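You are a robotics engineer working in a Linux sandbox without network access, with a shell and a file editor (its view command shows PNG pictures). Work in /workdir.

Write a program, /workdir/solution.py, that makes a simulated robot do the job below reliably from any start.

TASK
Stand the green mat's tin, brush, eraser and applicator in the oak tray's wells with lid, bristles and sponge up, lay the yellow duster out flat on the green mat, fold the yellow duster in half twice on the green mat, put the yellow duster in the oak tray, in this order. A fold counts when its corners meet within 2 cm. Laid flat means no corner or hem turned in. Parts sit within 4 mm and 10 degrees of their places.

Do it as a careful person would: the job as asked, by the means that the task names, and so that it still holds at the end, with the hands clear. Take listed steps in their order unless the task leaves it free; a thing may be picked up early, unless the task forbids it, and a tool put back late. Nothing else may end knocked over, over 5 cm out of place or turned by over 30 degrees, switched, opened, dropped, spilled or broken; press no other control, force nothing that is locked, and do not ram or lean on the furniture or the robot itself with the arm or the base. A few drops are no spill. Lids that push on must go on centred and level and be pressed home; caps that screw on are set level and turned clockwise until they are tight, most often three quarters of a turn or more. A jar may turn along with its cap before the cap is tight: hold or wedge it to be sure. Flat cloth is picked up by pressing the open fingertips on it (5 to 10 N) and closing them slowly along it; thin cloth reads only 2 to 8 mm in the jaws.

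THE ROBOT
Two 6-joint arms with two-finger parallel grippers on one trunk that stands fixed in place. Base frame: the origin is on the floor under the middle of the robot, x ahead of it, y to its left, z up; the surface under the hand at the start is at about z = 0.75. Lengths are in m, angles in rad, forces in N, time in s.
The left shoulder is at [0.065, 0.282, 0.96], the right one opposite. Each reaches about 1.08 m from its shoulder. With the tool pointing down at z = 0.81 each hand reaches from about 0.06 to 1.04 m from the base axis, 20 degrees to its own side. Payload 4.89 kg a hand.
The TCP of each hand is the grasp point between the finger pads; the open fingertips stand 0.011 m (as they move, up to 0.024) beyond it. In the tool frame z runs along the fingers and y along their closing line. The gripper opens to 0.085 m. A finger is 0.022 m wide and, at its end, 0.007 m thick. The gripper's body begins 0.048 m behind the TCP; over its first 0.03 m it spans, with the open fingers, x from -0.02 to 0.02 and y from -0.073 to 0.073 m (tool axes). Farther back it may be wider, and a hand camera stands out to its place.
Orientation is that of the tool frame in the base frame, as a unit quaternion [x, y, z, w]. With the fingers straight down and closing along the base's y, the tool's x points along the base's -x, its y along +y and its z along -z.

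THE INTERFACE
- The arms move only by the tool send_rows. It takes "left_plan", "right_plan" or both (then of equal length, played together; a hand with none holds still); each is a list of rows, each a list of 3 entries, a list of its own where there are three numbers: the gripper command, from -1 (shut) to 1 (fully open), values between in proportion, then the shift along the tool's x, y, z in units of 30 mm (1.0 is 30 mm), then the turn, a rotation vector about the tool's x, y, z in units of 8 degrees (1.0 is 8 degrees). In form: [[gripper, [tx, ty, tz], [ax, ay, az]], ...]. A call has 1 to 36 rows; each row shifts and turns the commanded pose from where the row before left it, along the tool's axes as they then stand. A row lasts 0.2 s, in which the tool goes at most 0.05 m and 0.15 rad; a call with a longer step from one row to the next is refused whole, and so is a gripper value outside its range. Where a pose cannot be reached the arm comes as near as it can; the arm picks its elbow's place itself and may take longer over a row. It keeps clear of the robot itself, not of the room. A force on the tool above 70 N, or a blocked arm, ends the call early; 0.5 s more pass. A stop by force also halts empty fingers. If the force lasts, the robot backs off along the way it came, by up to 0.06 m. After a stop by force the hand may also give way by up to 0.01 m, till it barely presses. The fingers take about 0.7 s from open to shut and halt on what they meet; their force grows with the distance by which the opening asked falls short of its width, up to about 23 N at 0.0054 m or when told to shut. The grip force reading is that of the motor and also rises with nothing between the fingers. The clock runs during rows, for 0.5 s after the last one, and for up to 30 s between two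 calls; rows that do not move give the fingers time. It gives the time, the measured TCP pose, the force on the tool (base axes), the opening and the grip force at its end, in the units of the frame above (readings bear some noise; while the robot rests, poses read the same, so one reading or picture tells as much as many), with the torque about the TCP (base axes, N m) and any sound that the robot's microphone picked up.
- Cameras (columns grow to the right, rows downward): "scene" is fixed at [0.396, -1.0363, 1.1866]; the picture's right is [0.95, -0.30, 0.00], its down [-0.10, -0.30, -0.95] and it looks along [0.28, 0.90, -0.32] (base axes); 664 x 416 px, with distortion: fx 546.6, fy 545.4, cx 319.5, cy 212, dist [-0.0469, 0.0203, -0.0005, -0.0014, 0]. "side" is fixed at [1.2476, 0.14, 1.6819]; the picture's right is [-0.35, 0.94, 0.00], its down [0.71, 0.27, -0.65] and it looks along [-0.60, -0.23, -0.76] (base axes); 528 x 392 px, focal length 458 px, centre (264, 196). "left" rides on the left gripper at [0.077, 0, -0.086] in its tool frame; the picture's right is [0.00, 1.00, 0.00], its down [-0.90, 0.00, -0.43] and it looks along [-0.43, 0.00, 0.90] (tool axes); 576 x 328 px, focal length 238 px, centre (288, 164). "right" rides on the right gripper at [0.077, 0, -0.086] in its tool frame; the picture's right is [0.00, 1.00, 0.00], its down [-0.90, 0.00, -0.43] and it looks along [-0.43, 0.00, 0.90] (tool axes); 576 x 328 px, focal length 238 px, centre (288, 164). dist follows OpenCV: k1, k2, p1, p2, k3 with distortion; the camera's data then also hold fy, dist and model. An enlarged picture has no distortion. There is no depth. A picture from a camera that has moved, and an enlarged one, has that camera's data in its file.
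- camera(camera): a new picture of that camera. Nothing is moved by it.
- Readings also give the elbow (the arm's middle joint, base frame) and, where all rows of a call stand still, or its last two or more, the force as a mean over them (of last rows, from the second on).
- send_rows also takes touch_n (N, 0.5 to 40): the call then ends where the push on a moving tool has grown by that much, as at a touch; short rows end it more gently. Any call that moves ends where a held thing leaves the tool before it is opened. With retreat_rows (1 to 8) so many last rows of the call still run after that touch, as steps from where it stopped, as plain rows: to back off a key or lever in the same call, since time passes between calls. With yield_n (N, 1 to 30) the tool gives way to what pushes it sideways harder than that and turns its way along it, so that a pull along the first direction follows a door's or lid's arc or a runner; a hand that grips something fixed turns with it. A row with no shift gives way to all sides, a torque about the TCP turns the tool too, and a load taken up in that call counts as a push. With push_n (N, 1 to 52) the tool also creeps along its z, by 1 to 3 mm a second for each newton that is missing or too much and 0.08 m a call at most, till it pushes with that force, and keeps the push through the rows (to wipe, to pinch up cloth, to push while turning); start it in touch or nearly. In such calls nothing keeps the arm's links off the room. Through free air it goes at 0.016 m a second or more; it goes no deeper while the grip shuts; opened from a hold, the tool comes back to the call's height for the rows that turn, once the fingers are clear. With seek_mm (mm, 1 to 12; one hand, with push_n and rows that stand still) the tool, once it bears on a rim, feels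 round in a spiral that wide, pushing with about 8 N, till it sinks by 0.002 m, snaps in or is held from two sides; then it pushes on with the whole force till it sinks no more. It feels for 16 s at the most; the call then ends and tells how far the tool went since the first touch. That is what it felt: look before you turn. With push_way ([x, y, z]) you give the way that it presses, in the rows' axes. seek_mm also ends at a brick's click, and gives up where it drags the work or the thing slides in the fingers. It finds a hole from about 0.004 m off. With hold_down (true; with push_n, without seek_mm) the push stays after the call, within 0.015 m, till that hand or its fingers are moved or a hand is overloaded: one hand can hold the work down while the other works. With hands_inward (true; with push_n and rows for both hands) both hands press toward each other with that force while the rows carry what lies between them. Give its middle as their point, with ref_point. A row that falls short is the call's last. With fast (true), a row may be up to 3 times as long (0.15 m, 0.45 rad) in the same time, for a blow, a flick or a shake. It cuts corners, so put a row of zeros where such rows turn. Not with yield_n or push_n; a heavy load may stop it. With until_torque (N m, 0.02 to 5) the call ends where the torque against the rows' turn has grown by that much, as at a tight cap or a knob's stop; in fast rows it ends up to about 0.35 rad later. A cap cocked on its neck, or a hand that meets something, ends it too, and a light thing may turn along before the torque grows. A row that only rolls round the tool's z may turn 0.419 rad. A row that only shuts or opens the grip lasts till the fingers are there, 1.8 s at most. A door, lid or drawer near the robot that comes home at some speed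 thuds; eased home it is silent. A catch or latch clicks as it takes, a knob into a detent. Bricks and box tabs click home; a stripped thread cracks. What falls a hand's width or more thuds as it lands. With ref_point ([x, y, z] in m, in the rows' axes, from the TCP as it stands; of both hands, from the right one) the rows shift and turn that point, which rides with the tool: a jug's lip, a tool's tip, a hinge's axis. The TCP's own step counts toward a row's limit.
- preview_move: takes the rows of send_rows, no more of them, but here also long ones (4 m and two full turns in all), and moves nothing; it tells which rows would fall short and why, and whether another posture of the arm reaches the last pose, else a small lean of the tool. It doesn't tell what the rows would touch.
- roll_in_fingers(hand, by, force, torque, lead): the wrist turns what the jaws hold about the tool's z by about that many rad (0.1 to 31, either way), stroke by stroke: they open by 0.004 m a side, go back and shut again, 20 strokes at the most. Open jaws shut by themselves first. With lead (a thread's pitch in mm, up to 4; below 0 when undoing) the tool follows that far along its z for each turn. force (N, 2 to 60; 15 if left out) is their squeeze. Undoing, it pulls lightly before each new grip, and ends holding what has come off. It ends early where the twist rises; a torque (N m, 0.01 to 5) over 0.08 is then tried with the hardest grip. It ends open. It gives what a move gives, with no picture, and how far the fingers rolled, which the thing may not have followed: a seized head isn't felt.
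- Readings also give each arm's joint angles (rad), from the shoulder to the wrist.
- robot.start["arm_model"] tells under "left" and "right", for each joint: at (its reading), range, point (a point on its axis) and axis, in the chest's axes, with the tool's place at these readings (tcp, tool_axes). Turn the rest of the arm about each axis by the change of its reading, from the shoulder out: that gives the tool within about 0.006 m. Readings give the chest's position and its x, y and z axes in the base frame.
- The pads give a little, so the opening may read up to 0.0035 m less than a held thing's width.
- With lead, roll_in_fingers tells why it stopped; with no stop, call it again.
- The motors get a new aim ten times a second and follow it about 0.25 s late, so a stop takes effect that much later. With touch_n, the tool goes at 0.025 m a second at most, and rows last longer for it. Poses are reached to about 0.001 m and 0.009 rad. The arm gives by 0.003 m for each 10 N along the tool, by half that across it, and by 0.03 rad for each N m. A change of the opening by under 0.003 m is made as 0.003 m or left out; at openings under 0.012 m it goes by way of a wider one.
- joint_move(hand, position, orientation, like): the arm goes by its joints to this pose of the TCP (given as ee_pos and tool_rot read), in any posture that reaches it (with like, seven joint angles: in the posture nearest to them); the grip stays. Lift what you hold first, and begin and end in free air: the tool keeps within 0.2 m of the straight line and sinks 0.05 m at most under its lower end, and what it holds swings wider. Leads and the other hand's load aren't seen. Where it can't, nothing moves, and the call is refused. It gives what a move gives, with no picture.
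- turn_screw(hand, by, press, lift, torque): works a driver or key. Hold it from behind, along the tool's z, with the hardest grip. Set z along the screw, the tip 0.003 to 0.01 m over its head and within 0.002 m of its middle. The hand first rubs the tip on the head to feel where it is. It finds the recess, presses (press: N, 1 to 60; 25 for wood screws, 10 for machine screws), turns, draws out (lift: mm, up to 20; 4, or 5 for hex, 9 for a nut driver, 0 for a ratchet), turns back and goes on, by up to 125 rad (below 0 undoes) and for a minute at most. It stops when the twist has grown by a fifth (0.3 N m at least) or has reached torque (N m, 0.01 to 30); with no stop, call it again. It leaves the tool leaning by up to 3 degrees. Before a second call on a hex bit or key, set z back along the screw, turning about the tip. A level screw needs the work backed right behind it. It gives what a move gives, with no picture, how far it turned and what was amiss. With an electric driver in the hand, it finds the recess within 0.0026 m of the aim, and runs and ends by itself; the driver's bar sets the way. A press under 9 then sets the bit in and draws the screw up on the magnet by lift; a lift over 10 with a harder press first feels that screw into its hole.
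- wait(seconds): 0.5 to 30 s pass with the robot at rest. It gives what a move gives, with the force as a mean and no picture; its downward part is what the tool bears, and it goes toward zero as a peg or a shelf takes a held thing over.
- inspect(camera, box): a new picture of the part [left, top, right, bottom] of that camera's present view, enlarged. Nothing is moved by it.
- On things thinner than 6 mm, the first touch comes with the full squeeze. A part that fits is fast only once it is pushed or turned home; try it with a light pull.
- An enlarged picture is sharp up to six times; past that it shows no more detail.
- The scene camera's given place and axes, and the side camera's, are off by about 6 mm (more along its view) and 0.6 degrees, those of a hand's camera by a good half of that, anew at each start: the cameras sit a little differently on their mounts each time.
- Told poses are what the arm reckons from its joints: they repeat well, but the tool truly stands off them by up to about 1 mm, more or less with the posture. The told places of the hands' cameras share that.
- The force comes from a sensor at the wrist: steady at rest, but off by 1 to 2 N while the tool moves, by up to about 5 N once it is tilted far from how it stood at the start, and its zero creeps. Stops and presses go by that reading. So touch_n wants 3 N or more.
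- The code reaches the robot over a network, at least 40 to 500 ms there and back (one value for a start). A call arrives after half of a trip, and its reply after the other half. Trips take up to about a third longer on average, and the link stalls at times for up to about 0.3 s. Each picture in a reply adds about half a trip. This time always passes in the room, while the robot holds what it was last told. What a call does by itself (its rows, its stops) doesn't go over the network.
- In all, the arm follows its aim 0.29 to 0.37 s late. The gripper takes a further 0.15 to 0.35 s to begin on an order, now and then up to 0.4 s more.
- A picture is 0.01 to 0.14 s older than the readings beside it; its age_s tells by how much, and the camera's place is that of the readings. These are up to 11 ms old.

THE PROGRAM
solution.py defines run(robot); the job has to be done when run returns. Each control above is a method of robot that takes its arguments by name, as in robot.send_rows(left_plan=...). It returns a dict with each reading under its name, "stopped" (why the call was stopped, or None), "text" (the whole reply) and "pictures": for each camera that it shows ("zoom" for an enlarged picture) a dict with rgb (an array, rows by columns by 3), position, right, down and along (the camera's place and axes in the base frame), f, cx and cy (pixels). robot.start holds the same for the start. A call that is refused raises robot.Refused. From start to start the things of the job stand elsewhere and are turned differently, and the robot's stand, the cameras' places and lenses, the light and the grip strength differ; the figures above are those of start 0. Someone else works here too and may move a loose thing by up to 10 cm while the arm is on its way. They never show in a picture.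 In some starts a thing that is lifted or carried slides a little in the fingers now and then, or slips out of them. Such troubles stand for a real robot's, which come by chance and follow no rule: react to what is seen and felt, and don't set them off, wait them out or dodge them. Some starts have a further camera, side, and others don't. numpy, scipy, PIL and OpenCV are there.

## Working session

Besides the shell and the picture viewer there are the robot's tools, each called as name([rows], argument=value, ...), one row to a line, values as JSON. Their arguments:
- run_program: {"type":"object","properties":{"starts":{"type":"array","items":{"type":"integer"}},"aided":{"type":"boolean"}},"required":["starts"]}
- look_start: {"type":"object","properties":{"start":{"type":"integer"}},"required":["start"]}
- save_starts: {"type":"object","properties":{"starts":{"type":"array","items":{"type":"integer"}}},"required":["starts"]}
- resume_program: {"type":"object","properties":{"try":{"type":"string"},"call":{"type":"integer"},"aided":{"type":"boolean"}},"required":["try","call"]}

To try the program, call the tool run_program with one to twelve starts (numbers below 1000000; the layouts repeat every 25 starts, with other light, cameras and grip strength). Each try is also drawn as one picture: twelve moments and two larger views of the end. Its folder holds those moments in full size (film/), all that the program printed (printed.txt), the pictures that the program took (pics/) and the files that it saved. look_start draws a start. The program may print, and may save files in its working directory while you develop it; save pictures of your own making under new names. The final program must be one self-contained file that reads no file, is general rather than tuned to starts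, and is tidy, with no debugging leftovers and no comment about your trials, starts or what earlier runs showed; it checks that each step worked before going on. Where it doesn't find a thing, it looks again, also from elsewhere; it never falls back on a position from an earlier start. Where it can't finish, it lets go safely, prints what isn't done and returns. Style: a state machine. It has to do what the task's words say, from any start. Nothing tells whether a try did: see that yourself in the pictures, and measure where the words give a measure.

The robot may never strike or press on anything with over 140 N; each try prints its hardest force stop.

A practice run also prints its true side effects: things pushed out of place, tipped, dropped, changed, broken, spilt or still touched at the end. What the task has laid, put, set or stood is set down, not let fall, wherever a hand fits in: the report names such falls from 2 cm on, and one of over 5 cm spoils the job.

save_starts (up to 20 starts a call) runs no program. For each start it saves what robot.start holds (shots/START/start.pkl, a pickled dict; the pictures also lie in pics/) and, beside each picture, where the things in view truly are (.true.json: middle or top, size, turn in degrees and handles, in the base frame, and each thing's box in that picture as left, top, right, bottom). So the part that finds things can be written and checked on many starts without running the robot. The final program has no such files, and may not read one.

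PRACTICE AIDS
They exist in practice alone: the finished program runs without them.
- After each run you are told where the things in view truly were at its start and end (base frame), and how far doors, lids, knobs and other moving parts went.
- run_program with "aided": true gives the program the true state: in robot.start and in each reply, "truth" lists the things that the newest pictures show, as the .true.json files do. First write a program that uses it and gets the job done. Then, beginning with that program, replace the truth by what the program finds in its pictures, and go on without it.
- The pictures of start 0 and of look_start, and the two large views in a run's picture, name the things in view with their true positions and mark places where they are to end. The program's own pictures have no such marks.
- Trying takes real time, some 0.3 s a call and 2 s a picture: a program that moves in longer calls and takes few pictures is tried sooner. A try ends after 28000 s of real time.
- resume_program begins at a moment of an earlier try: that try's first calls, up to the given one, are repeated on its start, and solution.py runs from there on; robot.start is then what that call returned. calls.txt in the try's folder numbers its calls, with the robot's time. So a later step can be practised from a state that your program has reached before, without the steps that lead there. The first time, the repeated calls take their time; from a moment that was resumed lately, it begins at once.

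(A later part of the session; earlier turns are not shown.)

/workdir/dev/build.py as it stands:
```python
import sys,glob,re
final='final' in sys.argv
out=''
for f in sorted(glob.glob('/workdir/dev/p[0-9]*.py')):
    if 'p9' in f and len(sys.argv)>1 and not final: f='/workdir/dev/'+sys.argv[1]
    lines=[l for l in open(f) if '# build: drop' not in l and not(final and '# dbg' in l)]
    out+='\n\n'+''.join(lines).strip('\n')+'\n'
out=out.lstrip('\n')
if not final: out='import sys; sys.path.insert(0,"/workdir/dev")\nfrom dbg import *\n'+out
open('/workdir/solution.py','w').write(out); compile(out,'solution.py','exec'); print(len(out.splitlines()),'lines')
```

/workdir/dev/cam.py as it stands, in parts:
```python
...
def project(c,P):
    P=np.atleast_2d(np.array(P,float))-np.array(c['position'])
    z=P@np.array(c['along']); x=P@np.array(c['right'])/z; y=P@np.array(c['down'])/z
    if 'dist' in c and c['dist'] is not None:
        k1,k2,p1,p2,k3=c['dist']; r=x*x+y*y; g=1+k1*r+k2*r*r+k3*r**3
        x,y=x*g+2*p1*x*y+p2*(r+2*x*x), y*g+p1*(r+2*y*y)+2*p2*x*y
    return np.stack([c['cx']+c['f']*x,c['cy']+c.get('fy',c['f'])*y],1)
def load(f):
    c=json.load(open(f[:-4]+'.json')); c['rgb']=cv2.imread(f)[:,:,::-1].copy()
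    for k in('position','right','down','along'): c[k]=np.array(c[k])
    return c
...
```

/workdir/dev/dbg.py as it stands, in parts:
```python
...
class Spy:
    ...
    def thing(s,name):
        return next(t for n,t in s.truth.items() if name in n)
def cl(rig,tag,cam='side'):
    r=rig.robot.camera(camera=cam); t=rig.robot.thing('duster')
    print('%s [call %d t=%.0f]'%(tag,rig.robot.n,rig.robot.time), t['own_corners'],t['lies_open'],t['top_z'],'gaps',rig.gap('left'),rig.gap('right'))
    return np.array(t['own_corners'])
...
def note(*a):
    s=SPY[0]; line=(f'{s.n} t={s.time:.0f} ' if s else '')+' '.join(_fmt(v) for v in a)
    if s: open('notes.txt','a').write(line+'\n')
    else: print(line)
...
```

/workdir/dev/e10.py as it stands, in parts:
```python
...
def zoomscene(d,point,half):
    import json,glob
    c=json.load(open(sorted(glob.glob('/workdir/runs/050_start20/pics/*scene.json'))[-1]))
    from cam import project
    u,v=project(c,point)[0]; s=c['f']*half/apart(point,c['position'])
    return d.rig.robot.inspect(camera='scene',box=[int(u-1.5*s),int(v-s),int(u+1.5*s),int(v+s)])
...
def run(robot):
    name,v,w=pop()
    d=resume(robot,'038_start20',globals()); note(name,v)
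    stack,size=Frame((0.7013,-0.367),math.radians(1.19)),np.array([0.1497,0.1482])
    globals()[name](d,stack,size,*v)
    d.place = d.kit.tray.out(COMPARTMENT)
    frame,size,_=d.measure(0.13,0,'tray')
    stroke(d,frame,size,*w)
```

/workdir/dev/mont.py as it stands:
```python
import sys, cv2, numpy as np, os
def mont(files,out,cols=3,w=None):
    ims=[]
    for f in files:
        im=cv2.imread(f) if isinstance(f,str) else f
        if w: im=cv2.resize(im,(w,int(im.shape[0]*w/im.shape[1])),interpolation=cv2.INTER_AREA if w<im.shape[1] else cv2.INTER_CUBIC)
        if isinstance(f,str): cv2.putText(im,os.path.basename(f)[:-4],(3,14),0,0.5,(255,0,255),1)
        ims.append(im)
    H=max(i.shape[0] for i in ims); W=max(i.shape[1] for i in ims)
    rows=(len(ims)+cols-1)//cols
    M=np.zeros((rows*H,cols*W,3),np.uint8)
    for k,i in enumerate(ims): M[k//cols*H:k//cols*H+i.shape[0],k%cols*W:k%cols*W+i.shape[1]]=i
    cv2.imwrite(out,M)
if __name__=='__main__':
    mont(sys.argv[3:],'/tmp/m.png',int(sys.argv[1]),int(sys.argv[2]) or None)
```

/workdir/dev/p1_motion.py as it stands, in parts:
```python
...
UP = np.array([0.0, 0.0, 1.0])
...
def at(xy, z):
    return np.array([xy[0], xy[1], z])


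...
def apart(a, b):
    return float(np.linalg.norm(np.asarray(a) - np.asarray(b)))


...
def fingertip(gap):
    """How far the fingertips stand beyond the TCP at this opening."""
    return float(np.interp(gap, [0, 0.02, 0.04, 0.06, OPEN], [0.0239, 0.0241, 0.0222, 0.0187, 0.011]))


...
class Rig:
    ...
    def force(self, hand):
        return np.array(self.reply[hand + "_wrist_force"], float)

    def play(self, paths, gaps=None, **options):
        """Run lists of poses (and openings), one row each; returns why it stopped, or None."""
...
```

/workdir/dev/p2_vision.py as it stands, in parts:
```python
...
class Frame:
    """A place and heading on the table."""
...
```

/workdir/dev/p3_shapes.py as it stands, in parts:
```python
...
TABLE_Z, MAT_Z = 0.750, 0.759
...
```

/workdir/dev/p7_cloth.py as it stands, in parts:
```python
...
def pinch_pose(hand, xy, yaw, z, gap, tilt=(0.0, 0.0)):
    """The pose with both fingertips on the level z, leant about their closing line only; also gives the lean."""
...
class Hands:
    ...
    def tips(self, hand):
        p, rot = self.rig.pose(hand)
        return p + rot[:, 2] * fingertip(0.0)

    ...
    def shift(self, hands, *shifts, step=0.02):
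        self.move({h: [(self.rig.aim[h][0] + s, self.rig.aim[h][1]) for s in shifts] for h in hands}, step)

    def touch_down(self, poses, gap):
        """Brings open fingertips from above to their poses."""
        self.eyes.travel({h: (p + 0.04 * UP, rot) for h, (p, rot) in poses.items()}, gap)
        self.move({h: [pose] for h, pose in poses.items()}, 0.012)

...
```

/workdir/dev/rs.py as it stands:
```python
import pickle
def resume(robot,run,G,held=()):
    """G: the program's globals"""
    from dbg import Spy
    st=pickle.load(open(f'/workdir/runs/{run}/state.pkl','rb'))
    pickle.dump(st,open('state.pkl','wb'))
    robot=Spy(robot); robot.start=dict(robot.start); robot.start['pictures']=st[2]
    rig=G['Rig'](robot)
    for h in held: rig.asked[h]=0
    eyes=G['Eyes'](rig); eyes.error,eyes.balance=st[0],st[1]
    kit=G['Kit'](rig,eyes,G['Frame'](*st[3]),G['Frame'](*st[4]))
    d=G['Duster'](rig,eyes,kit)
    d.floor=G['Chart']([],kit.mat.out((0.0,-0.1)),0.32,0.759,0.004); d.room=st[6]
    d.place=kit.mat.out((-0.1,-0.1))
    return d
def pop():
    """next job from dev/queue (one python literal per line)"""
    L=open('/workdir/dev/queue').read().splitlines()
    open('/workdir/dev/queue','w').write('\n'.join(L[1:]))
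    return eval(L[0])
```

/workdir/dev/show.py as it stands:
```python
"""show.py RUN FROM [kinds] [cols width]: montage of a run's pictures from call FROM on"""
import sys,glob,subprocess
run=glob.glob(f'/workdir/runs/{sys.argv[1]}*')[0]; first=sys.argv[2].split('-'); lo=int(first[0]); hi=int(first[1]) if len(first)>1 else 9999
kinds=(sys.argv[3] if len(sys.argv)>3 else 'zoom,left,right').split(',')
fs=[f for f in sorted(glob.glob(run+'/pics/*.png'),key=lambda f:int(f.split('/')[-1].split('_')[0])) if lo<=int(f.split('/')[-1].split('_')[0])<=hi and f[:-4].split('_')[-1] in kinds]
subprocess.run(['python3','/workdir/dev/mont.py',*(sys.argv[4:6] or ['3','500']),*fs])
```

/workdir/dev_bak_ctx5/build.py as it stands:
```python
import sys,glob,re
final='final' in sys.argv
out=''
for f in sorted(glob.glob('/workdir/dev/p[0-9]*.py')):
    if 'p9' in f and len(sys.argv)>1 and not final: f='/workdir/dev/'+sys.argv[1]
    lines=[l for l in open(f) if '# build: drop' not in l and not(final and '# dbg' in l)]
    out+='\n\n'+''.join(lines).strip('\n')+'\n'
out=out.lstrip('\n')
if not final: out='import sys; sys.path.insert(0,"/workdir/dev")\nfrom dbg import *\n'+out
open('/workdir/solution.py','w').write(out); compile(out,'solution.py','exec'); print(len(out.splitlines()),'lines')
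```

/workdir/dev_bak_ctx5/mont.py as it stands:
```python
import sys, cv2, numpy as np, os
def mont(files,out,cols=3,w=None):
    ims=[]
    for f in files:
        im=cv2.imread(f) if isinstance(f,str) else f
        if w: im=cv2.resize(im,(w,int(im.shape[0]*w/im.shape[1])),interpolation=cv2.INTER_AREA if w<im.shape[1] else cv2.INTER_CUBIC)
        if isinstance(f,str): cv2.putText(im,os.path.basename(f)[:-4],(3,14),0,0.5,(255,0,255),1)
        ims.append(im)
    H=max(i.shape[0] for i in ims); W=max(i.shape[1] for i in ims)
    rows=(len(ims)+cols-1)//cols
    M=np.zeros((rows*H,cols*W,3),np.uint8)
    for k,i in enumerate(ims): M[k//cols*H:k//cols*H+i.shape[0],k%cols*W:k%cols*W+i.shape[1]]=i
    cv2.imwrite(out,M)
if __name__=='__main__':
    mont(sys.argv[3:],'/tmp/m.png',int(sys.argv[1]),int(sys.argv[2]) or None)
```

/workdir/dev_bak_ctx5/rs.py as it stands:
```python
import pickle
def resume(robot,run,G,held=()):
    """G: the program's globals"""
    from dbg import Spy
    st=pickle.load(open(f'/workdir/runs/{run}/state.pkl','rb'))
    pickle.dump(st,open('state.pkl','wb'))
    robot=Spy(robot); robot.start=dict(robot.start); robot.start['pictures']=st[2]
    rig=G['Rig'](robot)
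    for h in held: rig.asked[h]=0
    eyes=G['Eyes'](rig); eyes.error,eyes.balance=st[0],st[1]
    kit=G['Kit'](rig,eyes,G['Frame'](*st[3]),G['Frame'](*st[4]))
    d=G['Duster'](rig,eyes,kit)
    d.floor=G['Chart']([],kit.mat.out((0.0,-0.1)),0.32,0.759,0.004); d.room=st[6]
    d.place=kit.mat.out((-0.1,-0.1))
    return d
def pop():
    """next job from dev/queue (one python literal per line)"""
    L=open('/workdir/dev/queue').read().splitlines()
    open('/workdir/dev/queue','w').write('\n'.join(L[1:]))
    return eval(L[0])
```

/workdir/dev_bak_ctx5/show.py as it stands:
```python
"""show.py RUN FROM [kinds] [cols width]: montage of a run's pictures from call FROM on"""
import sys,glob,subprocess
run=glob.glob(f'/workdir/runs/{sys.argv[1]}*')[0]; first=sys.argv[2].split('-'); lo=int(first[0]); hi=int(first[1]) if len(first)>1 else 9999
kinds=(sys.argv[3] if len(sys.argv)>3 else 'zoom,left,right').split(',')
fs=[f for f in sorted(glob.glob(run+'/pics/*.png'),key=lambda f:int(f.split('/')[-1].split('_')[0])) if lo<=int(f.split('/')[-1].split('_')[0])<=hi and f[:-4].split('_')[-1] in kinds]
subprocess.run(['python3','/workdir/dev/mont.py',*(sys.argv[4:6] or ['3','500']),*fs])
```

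```bash
cd /workdir && for r in 062 063; do cut -c1-170 runs/${r}_start20/notes.txt; done; python3 dev/show.py 062 183 zoom 3 520
```

```text
0 t=370 sled [0.038 0.02 6 0.004 0.015 0 0 0.06]
4 t=378 torque [0.02 0.12 -0.01] [-0.3 -0.3 6.6]
5 t=385 closed 0.0077 [5.4 -0.7 8.8]
6 t=386 gap 0.0053
7 t=386 tips [0.7402 -0.3663 0.7612] 0.0053
8 t=386    TRUTH pinched [[622 -437 762] [626 -442 761] [632 -442 759] [634 -438 767]] open 0.24 top 0.786 d01 12 23 30 02 13 [6 6 9 13 12 11]
10 t=390    TRUTH mid [[771 -433 764] [773 -437 760] [776 -437 760] [790 -426 768]] open 0.24 top 0.798 d01 12 23 30 02 13 [6 3 20 21 8 22]
14 t=400 tips [0.9065 0.03517 0.7728] 0.0024
15 t=400    TRUTH in [[979 -91 770] [984 -92 767] [984 -90 766] [981 -72 775]] open 0.25 top 0.792 d01 12 23 30 02 13 [6 2 20 20 6 22]
20 t=409 tray box [0.9079 -0.02444] 2.588 [152.5 147.6] corners [[-0.1942 -3.419] [-3.478 -1.687] [-4.192 4.21] [-3.931 1.559]] fill 1.002
21 t=409    TRUTH tray [[979 -92 771] [984 -93 767] [984 -91 766] [982 -74 775]] open 0.26 top 0.789 d01 12 23 30 02 13 [6 2 19 19 7 21]
25 t=418 pressed [0.1 -0.6 4]
26 t=418 tips [0.9737 -0.05562 0.7708] 0
27 t=418    TRUTH pressed [[979 -92 771] [984 -92 767] [984 -91 766] [983 -74 769]] open 0.26 top 0.789 d01 12 23 30 02 13 [6 1 17 19 7 18]
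28 t=420 stroked [-1.3 1 3.5]
29 t=420 tips [0.974 -0.06506 0.7706] 0
30 t=420    TRUTH stroked [[977 -102 770] [982 -103 767] [982 -101 766] [982 -85 769]] open 0.26 top 0.787 d01 12 23 30 02 13 [6 2 16 18 6 18]
31 t=423 stroked [0.3 0.8 2.8]
32 t=423 tips [0.9738 -0.07537 0.7709] 0
33 t=423    TRUTH stroked [[974 -113 770] [979 -114 767] [979 -113 766] [980 -96 769]] open 0.26 top 0.787 d01 12 23 30 02 13 [6 1 17 18 6 18]
37 t=430 after box [0.913 -0.03561] -5.843 [153.3 148.2] corners [[-1.14 -2.68] [-3.086 -1.578] [-2.93 3.232] [-3.607 1.201]] fill 1.002
38 t=430    TRUTH after [[974 -113 770] [978 -114 767] [979 -113 766] [980 -95 774]] open 0.26 top 0.787 d01 12 23 30 02 13 [5 2 20 19 6 20]
0 t=370 sled [0.048 0.02 6 0.004 0.015 0 0 0.05]
4 t=378 torque [-0.07 -0.06 0] [-0.9 0.4 3.9]
6 t=387 closed 0.0073 [6.4 -0.5 9.5]
7 t=389 gap 0.0044
8 t=389 tips [0.7305 -0.3662 0.7625] 0.0044
9 t=389    TRUTH pinched [[617 -437 762] [621 -442 760] [629 -443 759] [634 -438 765]] open 0.23 top 0.791 d01 12 23 30 02 13 [7 8 9 17 14 14]
11 t=393    TRUTH mid [[766 -429 765] [769 -434 760] [772 -434 760] [797 -417 766]] open 0.24 top 0.808 d01 12 23 30 02 13 [8 3 31 33 9 33]
15 t=402 tips [0.9063 0.02512 0.7754] 0.0024
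16 t=402    TRUTH in [[978 -103 772] [983 -104 766] [983 -102 766] [983 -68 773]] open 0.25 top 0.811 d01 12 23 30 02 13 [8 2 35 35 8 37]
21 t=411 tray box [0.909 -0.02946] 3.302 [152.9 158.4] corners [[1.941 -4.739] [-7.26 -0.0191] [-4.519 4.953] [-5.64 -6.291]] fill 0.9956
22 t=411    TRUTH tray [[978 -103 772] [983 -104 767] [983 -102 766] [985 -69 772]] open 0.27 top 0.791 d01 12 23 30 02 13 [7 2 34 35 8 35]
26 t=420 pressed [-0.6 -0.5 1.1]
27 t=420 tips [0.9743 -0.06514 0.7716] 0
28 t=420    TRUTH pressed [[978 -104 771] [983 -104 767] [983 -102 766] [985 -69 768]] open 0.27 top 0.791 d01 12 23 30 02 13 [6 2 33 36 7 35]
29 t=423 stroked [-0.1 0.6 2.8]
30 t=423 tips [0.9756 -0.0758 0.7707] 0
31 t=423    TRUTH stroked [[976 -112 770] [982 -113 767] [982 -110 766] [986 -80 768]] open 0.27 top 0.789 d01 12 23 30 02 13 [7 3 30 34 7 33]
32 t=425 stroked [-0.8 1 2.5]
33 t=425 tips [0.9759 -0.08549 0.7706] 0
34 t=425    TRUTH stroked [[974 -122 770] [980 -122 766] [980 -121 765] [986 -91 768]] open 0.27 top 0.789 d01 12 23 30 02 13 [7 1 31 33 8 32]
38 t=432 after box [0.9151 -0.04069] -4.14 [154.7 157.2] corners [[1.751 -4.898] [-5.957 -1.334] [-4.109 5.014] [-4.907 -5.266]] fill 0.9968
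39 t=432    TRUTH after [[974 -122 770] [980 -122 767] [980 -121 766] [986 -91 772]] open 0.27 top 0.789 d01 12 23 30 02 13 [7 1 31 33 7 32]
```

View /tmp/m.png

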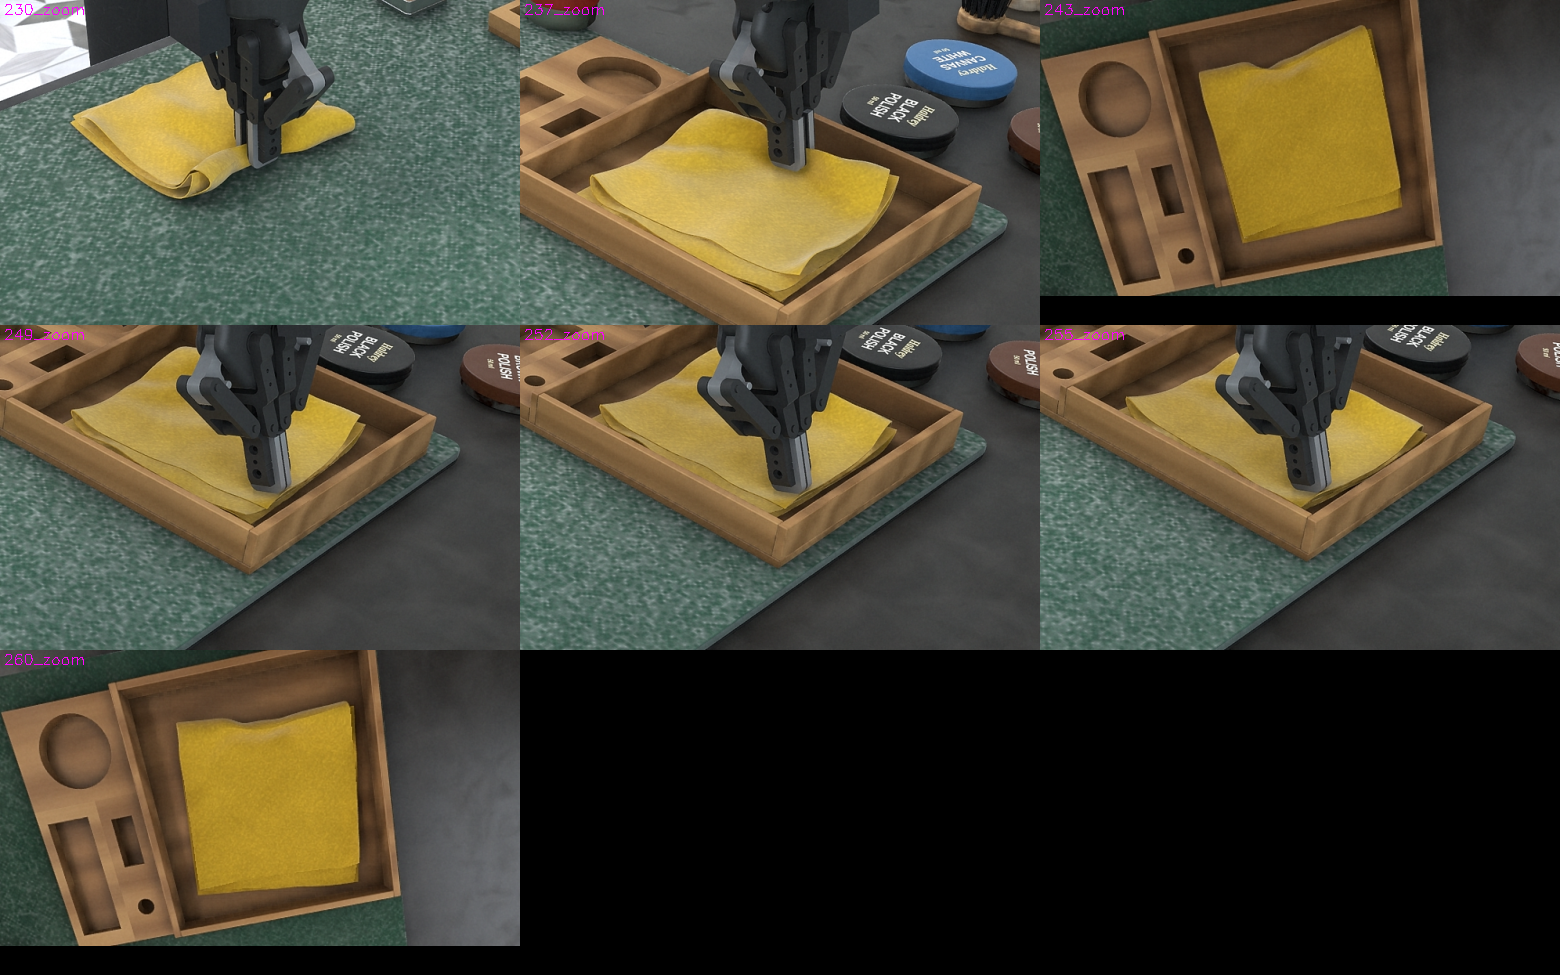

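```bash
cd /workdir/dev
cat > e11.py <<'E'
from rs import resume,pop
def zoomscene(d,point,half):
    import json,glob
    c=json.load(open(sorted(glob.glob('/workdir/runs/050_start20/pics/*scene.json'))[-1]))
    from cam import project
    u,v=project(c,point)[0]; s=c['f']*half/apart(point,c['position'])
    return d.rig.robot.inspect(camera='scene',box=[int(u-1.5*s),int(v-s),int(u+1.5*s),int(v+s)])
def rel(d,tag,pic=True):
    if pic: zoomscene(d,d.tips('right')+(-0.02,-0.03,0.0),0.06)
    d.rig.robot.camera(camera='scene'); C=np.array(d.rig.robot.thing('duster')['own_corners'])
    note(tag,'gap',d.rig.gap('right'),'F',d.rig.force('right'),'tips',d.tips('right')*1000,'x of layers top..bottom',np.round(C[[3,0,1,2],0]*1000),'y',np.round(C[[3,0,1,2],1]*1000))
def run(robot):
    bite,back,tilt,push,slide=pop()
    d=resume(robot,'038_start20',globals()); note(bite,back,tilt,push,slide)
    stack,size=Frame((0.7013,-0.367),math.radians(1.19)),np.array([0.1497,0.1482])
    rig=d.rig; hand='right'; way=-stack.axes[0]; e=stack.out((size[0]/2,0)); yaw=stack.angle-math.pi/2
    gap=bite+0.008
    d.touch_down({hand: pinch_pose(hand, e + way * (bite-back - gap / 2), yaw, MAT_Z+0.005, gap, way * tilt)[0]}, gap)
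    rig.play({hand: [rig.aim[hand]] * 4}, push_n=3 if back else push); rel(d,'down')
    if back:
        p, rot = rig.aim[hand]
        rig.play({hand:[(p+at(way*back*k/5,0),rot) for k in (1,2,3,4,5,5)]},push_n=3); rel(d,'stroked')
        rig.play({hand: [rig.aim[hand]] * 3}, push_n=push)
    p, rot = rig.aim[hand]; p=p-UP*push*0.0003
    gaps=list(np.repeat(list(np.linspace(gap,0.012,round((gap-0.012)/0.004)+1)[1:])+[0.0],3))+[0.0]*2
    path = [(p + at(way, -tilt) * (gap - g) / 2 + at(way,0)*slide*(gap-g)/gap - rot[:, 2] * (fingertip(g) - fingertip(gap)), rot) for g in gaps]
    rig.play({hand: path}, {hand: gaps}); rel(d,'closed')
    d.shift([hand], *[0.004 * UP] * 3,0.015*UP,step=0.005); rel(d,'lifted')
    d.shift([hand], at(-0.07*way,0),step=0.012); rel(d,'dragged')
E
python3 build.py e11.py; cat > queue <<'E'
0.038,0.012,0.02,6,0.0
0.038,0.0,0.02,6,0.012
0.034,0.0,0.0,10,0.0
0.038,0.0,0.06,6,0.0
E
```

```text
1446 lines
```

resume_program(try="055_start20", call=182, aided=true)

```text
start 20: the program ran to its end; ended at 396 s after 19 calls; force stops 0; side effects: polishing cloth is still touched; picture: runs/064_start20/film.png
truly, at the start (base frame, m): red dubbin tin middle [0.654, 0.109, 0.773], turned -142.0 degrees; goat-hair buffing brush middle [0.611, -0.043, 0.779], turned -93.0 degrees; sponge-tipped applicator middle [0.642, -0.142, 0.794], turned -90.0 degrees; suede eraser middle [0.589, -0.167, 0.781], turned -71.0 degrees; yellow duster middle [0.697, 0.272, 0.767], its own corners [[0.594, 0.292, 0.767], [0.609, 0.218, 0.76], [0.791, 0.275, 0.751], [0.755, 0.376, 0.759]], 28% lying open; green mat top [0.8, -0.36, 0.759], turned 180.0 degrees; oak tray top [0.908, -0.025, 0.765], turned 180.0 degrees; green mat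 middle [0.8, -0.24, 0.754], turned -90.0 degrees; steel applicator holder middle [0.642, -0.142, 0.766], turned -90.0 degrees; canvas white lid middle [0.9, 0.26, 0.764], turned -105.0 degrees; canvas white tin middle [0.9, 0.26, 0.758], turned -105.0 degrees; oak valet tray middle [0.862, -0.025, 0.774], turned -90.0 degrees; black polish dauber middle [0.912, 0.38, 0.764], turned 10.0 degrees; black polish lid middle [0.91, 0.16, 0.764], turned -80.0 degrees; black polish tin middle [0.91, 0.16, 0.758], turned -80.0 degrees; white-bristled dauber middle [0.913, 0.44, 0.764], turned 5.0 degrees
truly, at the end (base frame, m): red dubbin tin middle [0.654, 0.109, 0.773], turned -142.0 degrees; goat-hair buffing brush middle [0.611, -0.043, 0.779], turned -93.0 degrees; sponge-tipped applicator middle [0.642, -0.142, 0.794], turned -90.0 degrees; suede eraser middle [0.584, -0.152, 0.781], turned -81.0 degrees; yellow duster middle [0.752, -0.366, 0.764], its own corners [[0.677, -0.428, 0.764], [0.682, -0.436, 0.76], [0.684, -0.437, 0.76], [0.69, -0.424, 0.767]], 23% lying open; green mat top [0.8, -0.36, 0.759], turned 180.0 degrees; oak tray top [0.908, -0.025, 0.765], turned 180.0 degrees; green mat middle [0.8, -0.24, 0.754], turned -90.0 degrees; steel applicator holder middle [0.642, -0.142, 0.766], turned -90.0 degrees; black-bristled shoe brush middle [0.881, -0.681, 0.768], turned -108.0 degrees; oak valet tray middle [0.862, -0.025, 0.774], turned -90.0 degrees; beige rag middle [0.742, -0.719, 0.767], its own corners [[0.753, -0.725, 0.753], [0.825, -0.766, 0.753], [0.674, -0.822, 0.757], [0.67, -0.679, 0.753]], 38% lying open; left black boot middle [1.076, -0.697, 0.835], turned 1.0 degrees
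```

resume_program(try="055_start20", call=182, aided=true)

```text
start 20: the program ran to its end; ended at 392 s after 15 calls; force stops 0; side effects: polishing cloth is still touched; picture: runs/065_start20/film.png
truly, at the start (base frame, m): red dubbin tin middle [0.654, 0.109, 0.773], turned -142.0 degrees; goat-hair buffing brush middle [0.611, -0.043, 0.779], turned -93.0 degrees; sponge-tipped applicator middle [0.642, -0.142, 0.794], turned -90.0 degrees; suede eraser middle [0.589, -0.167, 0.781], turned -71.0 degrees; yellow duster middle [0.697, 0.272, 0.767], its own corners [[0.594, 0.292, 0.767], [0.609, 0.218, 0.76], [0.791, 0.275, 0.751], [0.755, 0.376, 0.759]], 28% lying open; green mat top [0.8, -0.36, 0.759], turned 180.0 degrees; oak tray top [0.908, -0.025, 0.765], turned 180.0 degrees; green mat middle [0.8, -0.24, 0.754], turned -90.0 degrees; steel applicator holder middle [0.642, -0.142, 0.766], turned -90.0 degrees; canvas white lid middle [0.9, 0.26, 0.764], turned -105.0 degrees; canvas white tin middle [0.9, 0.26, 0.758], turned -105.0 degrees; oak valet tray middle [0.862, -0.025, 0.774], turned -90.0 degrees; black polish dauber middle [0.912, 0.38, 0.764], turned 10.0 degrees; black polish lid middle [0.91, 0.16, 0.764], turned -80.0 degrees; black polish tin middle [0.91, 0.16, 0.758], turned -80.0 degrees; white-bristled dauber middle [0.913, 0.44, 0.764], turned 5.0 degrees
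truly, at the end (base frame, m): red dubbin tin middle [0.654, 0.109, 0.773], turned -142.0 degrees; goat-hair buffing brush middle [0.611, -0.043, 0.779], turned -93.0 degrees; sponge-tipped applicator middle [0.642, -0.142, 0.794], turned -90.0 degrees; suede eraser middle [0.584, -0.152, 0.781], turned -81.0 degrees; yellow duster middle [0.74, -0.37, 0.765], its own corners [[0.671, -0.441, 0.764], [0.671, -0.445, 0.76], [0.676, -0.446, 0.76], [0.69, -0.439, 0.768]], 23% lying open; green mat top [0.8, -0.36, 0.759], turned 180.0 degrees; oak tray top [0.908, -0.025, 0.765], turned 180.0 degrees; green mat middle [0.8, -0.24, 0.754], turned -90.0 degrees; steel applicator holder middle [0.642, -0.142, 0.766], turned -90.0 degrees; black-bristled shoe brush middle [0.881, -0.681, 0.768], turned -108.0 degrees; oak valet tray middle [0.862, -0.025, 0.774], turned -90.0 degrees; beige rag middle [0.742, -0.719, 0.767], its own corners [[0.753, -0.725, 0.753], [0.825, -0.766, 0.753], [0.674, -0.822, 0.757], [0.67, -0.679, 0.753]], 38% lying open; left black boot middle [1.076, -0.697, 0.835], turned 1.0 degrees
```

resume_program(try="055_start20", call=182, aided=true)

```text
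start 20: the program ran to its end; ended at 391 s after 15 calls; force stops 0; side effects: polishing cloth is still touched; picture: runs/066_start20/film.png
truly, at the start (base frame, m): red dubbin tin middle [0.654, 0.109, 0.773], turned -142.0 degrees; goat-hair buffing brush middle [0.611, -0.043, 0.779], turned -93.0 degrees; sponge-tipped applicator middle [0.642, -0.142, 0.794], turned -90.0 degrees; suede eraser middle [0.589, -0.167, 0.781], turned -71.0 degrees; yellow duster middle [0.697, 0.272, 0.767], its own corners [[0.594, 0.292, 0.767], [0.609, 0.218, 0.76], [0.791, 0.275, 0.751], [0.755, 0.376, 0.759]], 28% lying open; green mat top [0.8, -0.36, 0.759], turned 180.0 degrees; oak tray top [0.908, -0.025, 0.765], turned 180.0 degrees; green mat middle [0.8, -0.24, 0.754], turned -90.0 degrees; steel applicator holder middle [0.642, -0.142, 0.766], turned -90.0 degrees; canvas white lid middle [0.9, 0.26, 0.764], turned -105.0 degrees; canvas white tin middle [0.9, 0.26, 0.758], turned -105.0 degrees; oak valet tray middle [0.862, -0.025, 0.774], turned -90.0 degrees; black polish dauber middle [0.912, 0.38, 0.764], turned 10.0 degrees; black polish lid middle [0.91, 0.16, 0.764], turned -80.0 degrees; black polish tin middle [0.91, 0.16, 0.758], turned -80.0 degrees; white-bristled dauber middle [0.913, 0.44, 0.764], turned 5.0 degrees
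truly, at the end (base frame, m): red dubbin tin middle [0.654, 0.109, 0.773], turned -142.0 degrees; goat-hair buffing brush middle [0.611, -0.043, 0.779], turned -93.0 degrees; sponge-tipped applicator middle [0.642, -0.142, 0.794], turned -90.0 degrees; suede eraser middle [0.584, -0.152, 0.781], turned -81.0 degrees; yellow duster middle [0.755, -0.368, 0.764], its own corners [[0.684, -0.435, 0.764], [0.685, -0.442, 0.76], [0.687, -0.443, 0.76], [0.702, -0.433, 0.767]], 24% lying open; green mat top [0.8, -0.36, 0.759], turned 180.0 degrees; oak tray top [0.908, -0.025, 0.765], turned 180.0 degrees; green mat middle [0.8, -0.24, 0.754], turned -90.0 degrees; steel applicator holder middle [0.642, -0.142, 0.766], turned -90.0 degrees; black-bristled shoe brush middle [0.881, -0.681, 0.768], turned -108.0 degrees; oak valet tray middle [0.862, -0.025, 0.774], turned -90.0 degrees; beige rag middle [0.742, -0.719, 0.767], its own corners [[0.753, -0.725, 0.753], [0.825, -0.766, 0.753], [0.674, -0.822, 0.757], [0.67, -0.679, 0.753]], 38% lying open; left black boot middle [1.076, -0.697, 0.835], turned 1.0 degrees
```

resume_program(try="055_start20", call=182, aided=true)

```text
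start 20: the program ran to its end; ended at 391 s after 15 calls; force stops 0; side effects: polishing cloth is still touched; picture: runs/067_start20/film.png
truly, at the start (base frame, m): red dubbin tin middle [0.654, 0.109, 0.773], turned -142.0 degrees; goat-hair buffing brush middle [0.611, -0.043, 0.779], turned -93.0 degrees; sponge-tipped applicator middle [0.642, -0.142, 0.794], turned -90.0 degrees; suede eraser middle [0.589, -0.167, 0.781], turned -71.0 degrees; yellow duster middle [0.697, 0.272, 0.767], its own corners [[0.594, 0.292, 0.767], [0.609, 0.218, 0.76], [0.791, 0.275, 0.751], [0.755, 0.376, 0.759]], 28% lying open; green mat top [0.8, -0.36, 0.759], turned 180.0 degrees; oak tray top [0.908, -0.025, 0.765], turned 180.0 degrees; green mat middle [0.8, -0.24, 0.754], turned -90.0 degrees; steel applicator holder middle [0.642, -0.142, 0.766], turned -90.0 degrees; canvas white lid middle [0.9, 0.26, 0.764], turned -105.0 degrees; canvas white tin middle [0.9, 0.26, 0.758], turned -105.0 degrees; oak valet tray middle [0.862, -0.025, 0.774], turned -90.0 degrees; black polish dauber middle [0.912, 0.38, 0.764], turned 10.0 degrees; black polish lid middle [0.91, 0.16, 0.764], turned -80.0 degrees; black polish tin middle [0.91, 0.16, 0.758], turned -80.0 degrees; white-bristled dauber middle [0.913, 0.44, 0.764], turned 5.0 degrees
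truly, at the end (base frame, m): red dubbin tin middle [0.654, 0.109, 0.773], turned -142.0 degrees; goat-hair buffing brush middle [0.611, -0.043, 0.779], turned -93.0 degrees; sponge-tipped applicator middle [0.642, -0.142, 0.794], turned -90.0 degrees; suede eraser middle [0.584, -0.152, 0.781], turned -81.0 degrees; yellow duster middle [0.757, -0.367, 0.766], its own corners [[0.687, -0.434, 0.764], [0.689, -0.441, 0.76], [0.692, -0.442, 0.76], [0.704, -0.432, 0.767]], 23% lying open; green mat top [0.8, -0.36, 0.759], turned 180.0 degrees; oak tray top [0.908, -0.025, 0.765], turned 180.0 degrees; green mat middle [0.8, -0.24, 0.754], turned -90.0 degrees; steel applicator holder middle [0.642, -0.142, 0.766], turned -90.0 degrees; black-bristled shoe brush middle [0.881, -0.681, 0.768], turned -108.0 degrees; oak valet tray middle [0.862, -0.025, 0.774], turned -90.0 degrees; beige rag middle [0.742, -0.719, 0.767], its own corners [[0.753, -0.725, 0.753], [0.825, -0.766, 0.753], [0.674, -0.822, 0.757], [0.67, -0.679, 0.753]], 38% lying open; left black boot middle [1.076, -0.697, 0.835], turned 1.0 degrees
```

```bash
cd /workdir && for r in 064 065 066 067; do cut -c1-170 runs/${r}_start20/notes.txt; done; python3 dev/mont.py 4 400 $(for r in 064 065 066 067; do ls runs/${r}_start20/pics/*zoom.png | sort -t/ -k4 -n | tail -4; done)
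```

```text
0 t=370 0.038 0.012 0.02 6 0
6 t=378 down gap 0.0464 F [0 0 2.1] tips [774.5 -365.7 758.3] x of layers top..bottom [639.0 630.0 635.0 634.0] y [-438.0 -437.0 -442.0 -441.0]
9 t=381 stroked gap 0.0464 F [1.4 0.6 3.3] tips [762.4 -365.7 758.0] x of layers top..bottom [637.0 629.0 635.0 634.0] y [-438.0 -437.0 -442.0 -441.0]
13 t=389 closed gap 0.0079 F [6.3 -0.4 8.7] tips [742.0 -366.1 760.9] x of layers top..bottom [630.0 622.0 630.0 633.0] y [-439.0 -439.0 -443.0 -442.0]
16 t=392 lifted gap 0.0035 F [0.5 -0.1 0.9] tips [739.2 -365.5 771.1] x of layers top..bottom [628.0 620.0 627.0 633.0] y [-435.0 -438.0 -442.0 -442.0]
19 t=395 dragged gap 0.0035 F [-0.9 0.5 0.5] tips [809.1 -364.7 771.6] x of layers top..bottom [690.0 677.0 682.0 684.0] y [-424.0 -428.0 -436.0 -437.0]
0 t=370 0.038 0 0.02 6 0.012
6 t=378 down gap 0.0469 F [-1.1 0.6 5.8] tips [762.7 -365.6 757.6] x of layers top..bottom [639.0 630.0 635.0 634.0] y [-438.0 -437.0 -442.0 -441.0]
9 t=386 closed gap 0.0024 F [5.4 0.1 8.9] tips [730.3 -366.4 760.9] x of layers top..bottom [623.0 614.0 620.0 626.0] y [-438.0 -437.0 -441.0 -443.0]
12 t=388 lifted gap 0.0024 F [-0.1 0.5 0] tips [726.8 -366.6 770.6] x of layers top..bottom [618.0 607.0 612.0 620.0] y [-436.0 -435.0 -439.0 -441.0]
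15 t=391 dragged gap 0.0024 F [-0.5 0.2 0.2] tips [797.0 -365.0 770.8] x of layers top..bottom [690.0 671.0 671.0 676.0] y [-439.0 -441.0 -445.0 -446.0]
0 t=370 0.034 0 0 10 0
6 t=378 down gap 0.0431 F [-1.1 0.4 10.8] tips [764.5 -365.8 758.4] x of layers top..bottom [639.0 630.0 635.0 634.0] y [-438.0 -437.0 -442.0 -441.0]
9 t=385 closed gap 0.0029 F [8.9 -0.4 13.1] tips [747.2 -366.4 760.9] x of layers top..bottom [639.0 628.0 633.0 634.0] y [-438.0 -438.0 -443.0 -441.0]
12 t=388 lifted gap 0.0024 F [0.6 -0.4 0.1] tips [742.5 -366.2 767.8] x of layers top..bottom [633.0 623.0 627.0 632.0] y [-437.0 -437.0 -442.0 -442.0]
15 t=390 dragged gap 0.0024 F [0.2 0.7 0.8] tips [813.2 -364.3 768.5] x of layers top..bottom [702.0 684.0 685.0 687.0] y [-433.0 -435.0 -442.0 -443.0]
0 t=370 0.038 0 0.06 6 0
6 t=378 down gap 0.0464 F [-1.5 0.1 5.4] tips [762.2 -365.5 757.3] x of layers top..bottom [639.0 630.0 635.0 634.0] y [-438.0 -437.0 -442.0 -441.0]
9 t=385 closed gap 0.0103 F [6.2 -0.3 9.3] tips [742.1 -366.2 760.5] x of layers top..bottom [636.0 624.0 628.0 632.0] y [-437.0 -437.0 -442.0 -442.0]
12 t=388 lifted gap 0.0033 F [0.3 -0.5 0.1] tips [738.6 -366.0 770.3] x of layers top..bottom [636.0 621.0 625.0 631.0] y [-436.0 -436.0 -441.0 -442.0]
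15 t=390 dragged gap 0.0033 F [-0.1 0.6 0.9] tips [808.6 -365.1 770.1] x of layers top..bottom [704.0 687.0 689.0 692.0] y [-432.0 -434.0 -441.0 -442.0]
```

View /tmp/m.png

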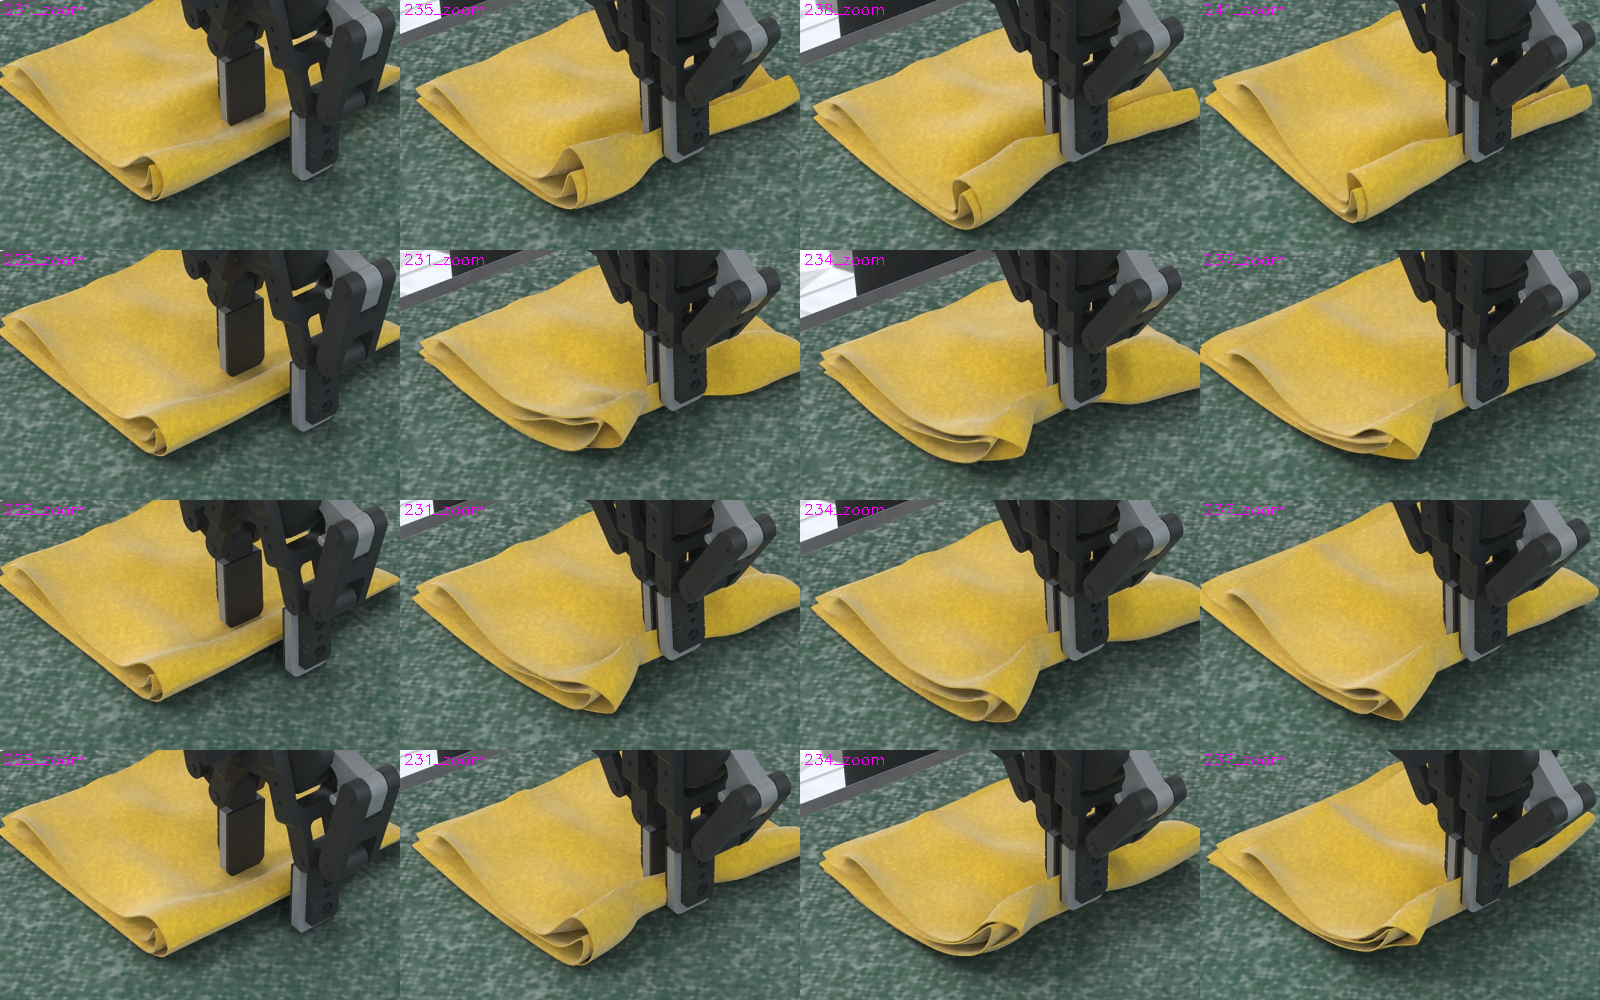

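```bash
cd /workdir/dev
python3 - <<'E'
s=open('e11.py').read()
s=s.replace("bite,back,tilt,push,slide=pop()","bite,back,tilt,push,slide,pull=pop()")
s=s.replace("    gap=bite+0.008\n","""    if pull:
        xy=stack.out((-size[0]/2+0.03,-size[1]/2+0.022))
        d.touch_down({hand:pinch_pose(hand,xy,yaw,MAT_Z+0.005,0.0)[0]},0.0)
        rig.play({hand: [rig.aim[hand]] * 4}, push_n=pull[0])
        for _ in range(2):
            p, rot = rig.aim[hand]
            rig.play({hand:[(p+at(way*pull[1]/2*k/4,0),rot) for k in (1,2,3,4,4)]},push_n=pull[0]); rel(d,'pulled',False)
        d.shift([hand],0.03*UP); rel(d,'free')
    gap=bite+0.008
""")
open('e11.py','w').write(s)
E
python3 build.py e11.py; cat > queue <<'E'
0.034,0.0,0.01,8,0.0,(3,0.016)
0.042,0.02,0.01,8,0.0,None
E
```

```text
1454 lines
```

resume_program(try="055_start20", call=182, aided=true)

```text
start 20: the program ran to its end; ended at 403 s after 26 calls; force stops 0; side effects: polishing cloth is still touched; picture: runs/068_start20/film.png
truly, at the start (base frame, m): red dubbin tin middle [0.654, 0.109, 0.773], turned -142.0 degrees; goat-hair buffing brush middle [0.611, -0.043, 0.779], turned -93.0 degrees; sponge-tipped applicator middle [0.642, -0.142, 0.794], turned -90.0 degrees; suede eraser middle [0.589, -0.167, 0.781], turned -71.0 degrees; yellow duster middle [0.697, 0.272, 0.767], its own corners [[0.594, 0.292, 0.767], [0.609, 0.218, 0.76], [0.791, 0.275, 0.751], [0.755, 0.376, 0.759]], 28% lying open; green mat top [0.8, -0.36, 0.759], turned 180.0 degrees; oak tray top [0.908, -0.025, 0.765], turned 180.0 degrees; green mat middle [0.8, -0.24, 0.754], turned -90.0 degrees; steel applicator holder middle [0.642, -0.142, 0.766], turned -90.0 degrees; canvas white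 lid middle [0.9, 0.26, 0.764], turned -105.0 degrees; canvas white tin middle [0.9, 0.26, 0.758], turned -105.0 degrees; oak valet tray middle [0.862, -0.025, 0.774], turned -90.0 degrees; black polish dauber middle [0.912, 0.38, 0.764], turned 10.0 degrees; black polish lid middle [0.91, 0.16, 0.764], turned -80.0 degrees; black polish tin middle [0.91, 0.16, 0.758], turned -80.0 degrees; white-bristled dauber middle [0.913, 0.44, 0.764], turned 5.0 degrees
truly, at the end (base frame, m): red dubbin tin middle [0.654, 0.109, 0.773], turned -142.0 degrees; goat-hair buffing brush middle [0.611, -0.043, 0.779], turned -93.0 degrees; sponge-tipped applicator middle [0.642, -0.142, 0.794], turned -90.0 degrees; suede eraser middle [0.584, -0.152, 0.781], turned -81.0 degrees; yellow duster middle [0.751, -0.368, 0.764], its own corners [[0.682, -0.436, 0.764], [0.687, -0.441, 0.76], [0.687, -0.44, 0.76], [0.689, -0.436, 0.769]], 24% lying open; green mat top [0.8, -0.36, 0.759], turned 180.0 degrees; oak tray top [0.908, -0.025, 0.765], turned 180.0 degrees; green mat middle [0.8, -0.24, 0.754], turned -90.0 degrees; steel applicator holder middle [0.642, -0.142, 0.766], turned -90.0 degrees; black-bristled shoe brush middle [0.881, -0.681, 0.768], turned -108.0 degrees; oak valet tray middle [0.862, -0.025, 0.774], turned -90.0 degrees; beige rag middle [0.742, -0.719, 0.767], its own corners [[0.753, -0.725, 0.753], [0.825, -0.766, 0.753], [0.674, -0.822, 0.757], [0.67, -0.679, 0.753]], 38% lying open; left black boot middle [1.076, -0.697, 0.835], turned 1.0 degrees
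```

resume_program(try="055_start20", call=182, aided=true)

```text
start 20: the program ran to its end; ended at 397 s after 19 calls; force stops 0; side effects: polishing cloth is still touched; picture: runs/069_start20/film.png
truly, at the start (base frame, m): red dubbin tin middle [0.654, 0.109, 0.773], turned -142.0 degrees; goat-hair buffing brush middle [0.611, -0.043, 0.779], turned -93.0 degrees; sponge-tipped applicator middle [0.642, -0.142, 0.794], turned -90.0 degrees; suede eraser middle [0.589, -0.167, 0.781], turned -71.0 degrees; yellow duster middle [0.697, 0.272, 0.767], its own corners [[0.594, 0.292, 0.767], [0.609, 0.218, 0.76], [0.791, 0.275, 0.751], [0.755, 0.376, 0.759]], 28% lying open; green mat top [0.8, -0.36, 0.759], turned 180.0 degrees; oak tray top [0.908, -0.025, 0.765], turned 180.0 degrees; green mat middle [0.8, -0.24, 0.754], turned -90.0 degrees; steel applicator holder middle [0.642, -0.142, 0.766], turned -90.0 degrees; canvas white lid middle [0.9, 0.26, 0.764], turned -105.0 degrees; canvas white tin middle [0.9, 0.26, 0.758], turned -105.0 degrees; oak valet tray middle [0.862, -0.025, 0.774], turned -90.0 degrees; black polish dauber middle [0.912, 0.38, 0.764], turned 10.0 degrees; black polish lid middle [0.91, 0.16, 0.764], turned -80.0 degrees; black polish tin middle [0.91, 0.16, 0.758], turned -80.0 degrees; white-bristled dauber middle [0.913, 0.44, 0.764], turned 5.0 degrees
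truly, at the end (base frame, m): red dubbin tin middle [0.654, 0.109, 0.773], turned -142.0 degrees; goat-hair buffing brush middle [0.611, -0.043, 0.779], turned -93.0 degrees; sponge-tipped applicator middle [0.642, -0.142, 0.794], turned -90.0 degrees; suede eraser middle [0.584, -0.152, 0.781], turned -81.0 degrees; yellow duster middle [0.743, -0.369, 0.764], its own corners [[0.675, -0.437, 0.764], [0.678, -0.442, 0.761], [0.681, -0.442, 0.76], [0.683, -0.437, 0.768]], 24% lying open; green mat top [0.8, -0.36, 0.759], turned 180.0 degrees; oak tray top [0.908, -0.025, 0.765], turned 180.0 degrees; green mat middle [0.8, -0.24, 0.754], turned -90.0 degrees; steel applicator holder middle [0.642, -0.142, 0.766], turned -90.0 degrees; black-bristled shoe brush middle [0.881, -0.681, 0.768], turned -108.0 degrees; oak valet tray middle [0.862, -0.025, 0.774], turned -90.0 degrees; beige rag middle [0.742, -0.719, 0.767], its own corners [[0.753, -0.725, 0.753], [0.825, -0.766, 0.753], [0.674, -0.822, 0.757], [0.67, -0.679, 0.753]], 38% lying open; left black boot middle [1.076, -0.697, 0.835], turned 1.0 degrees
```

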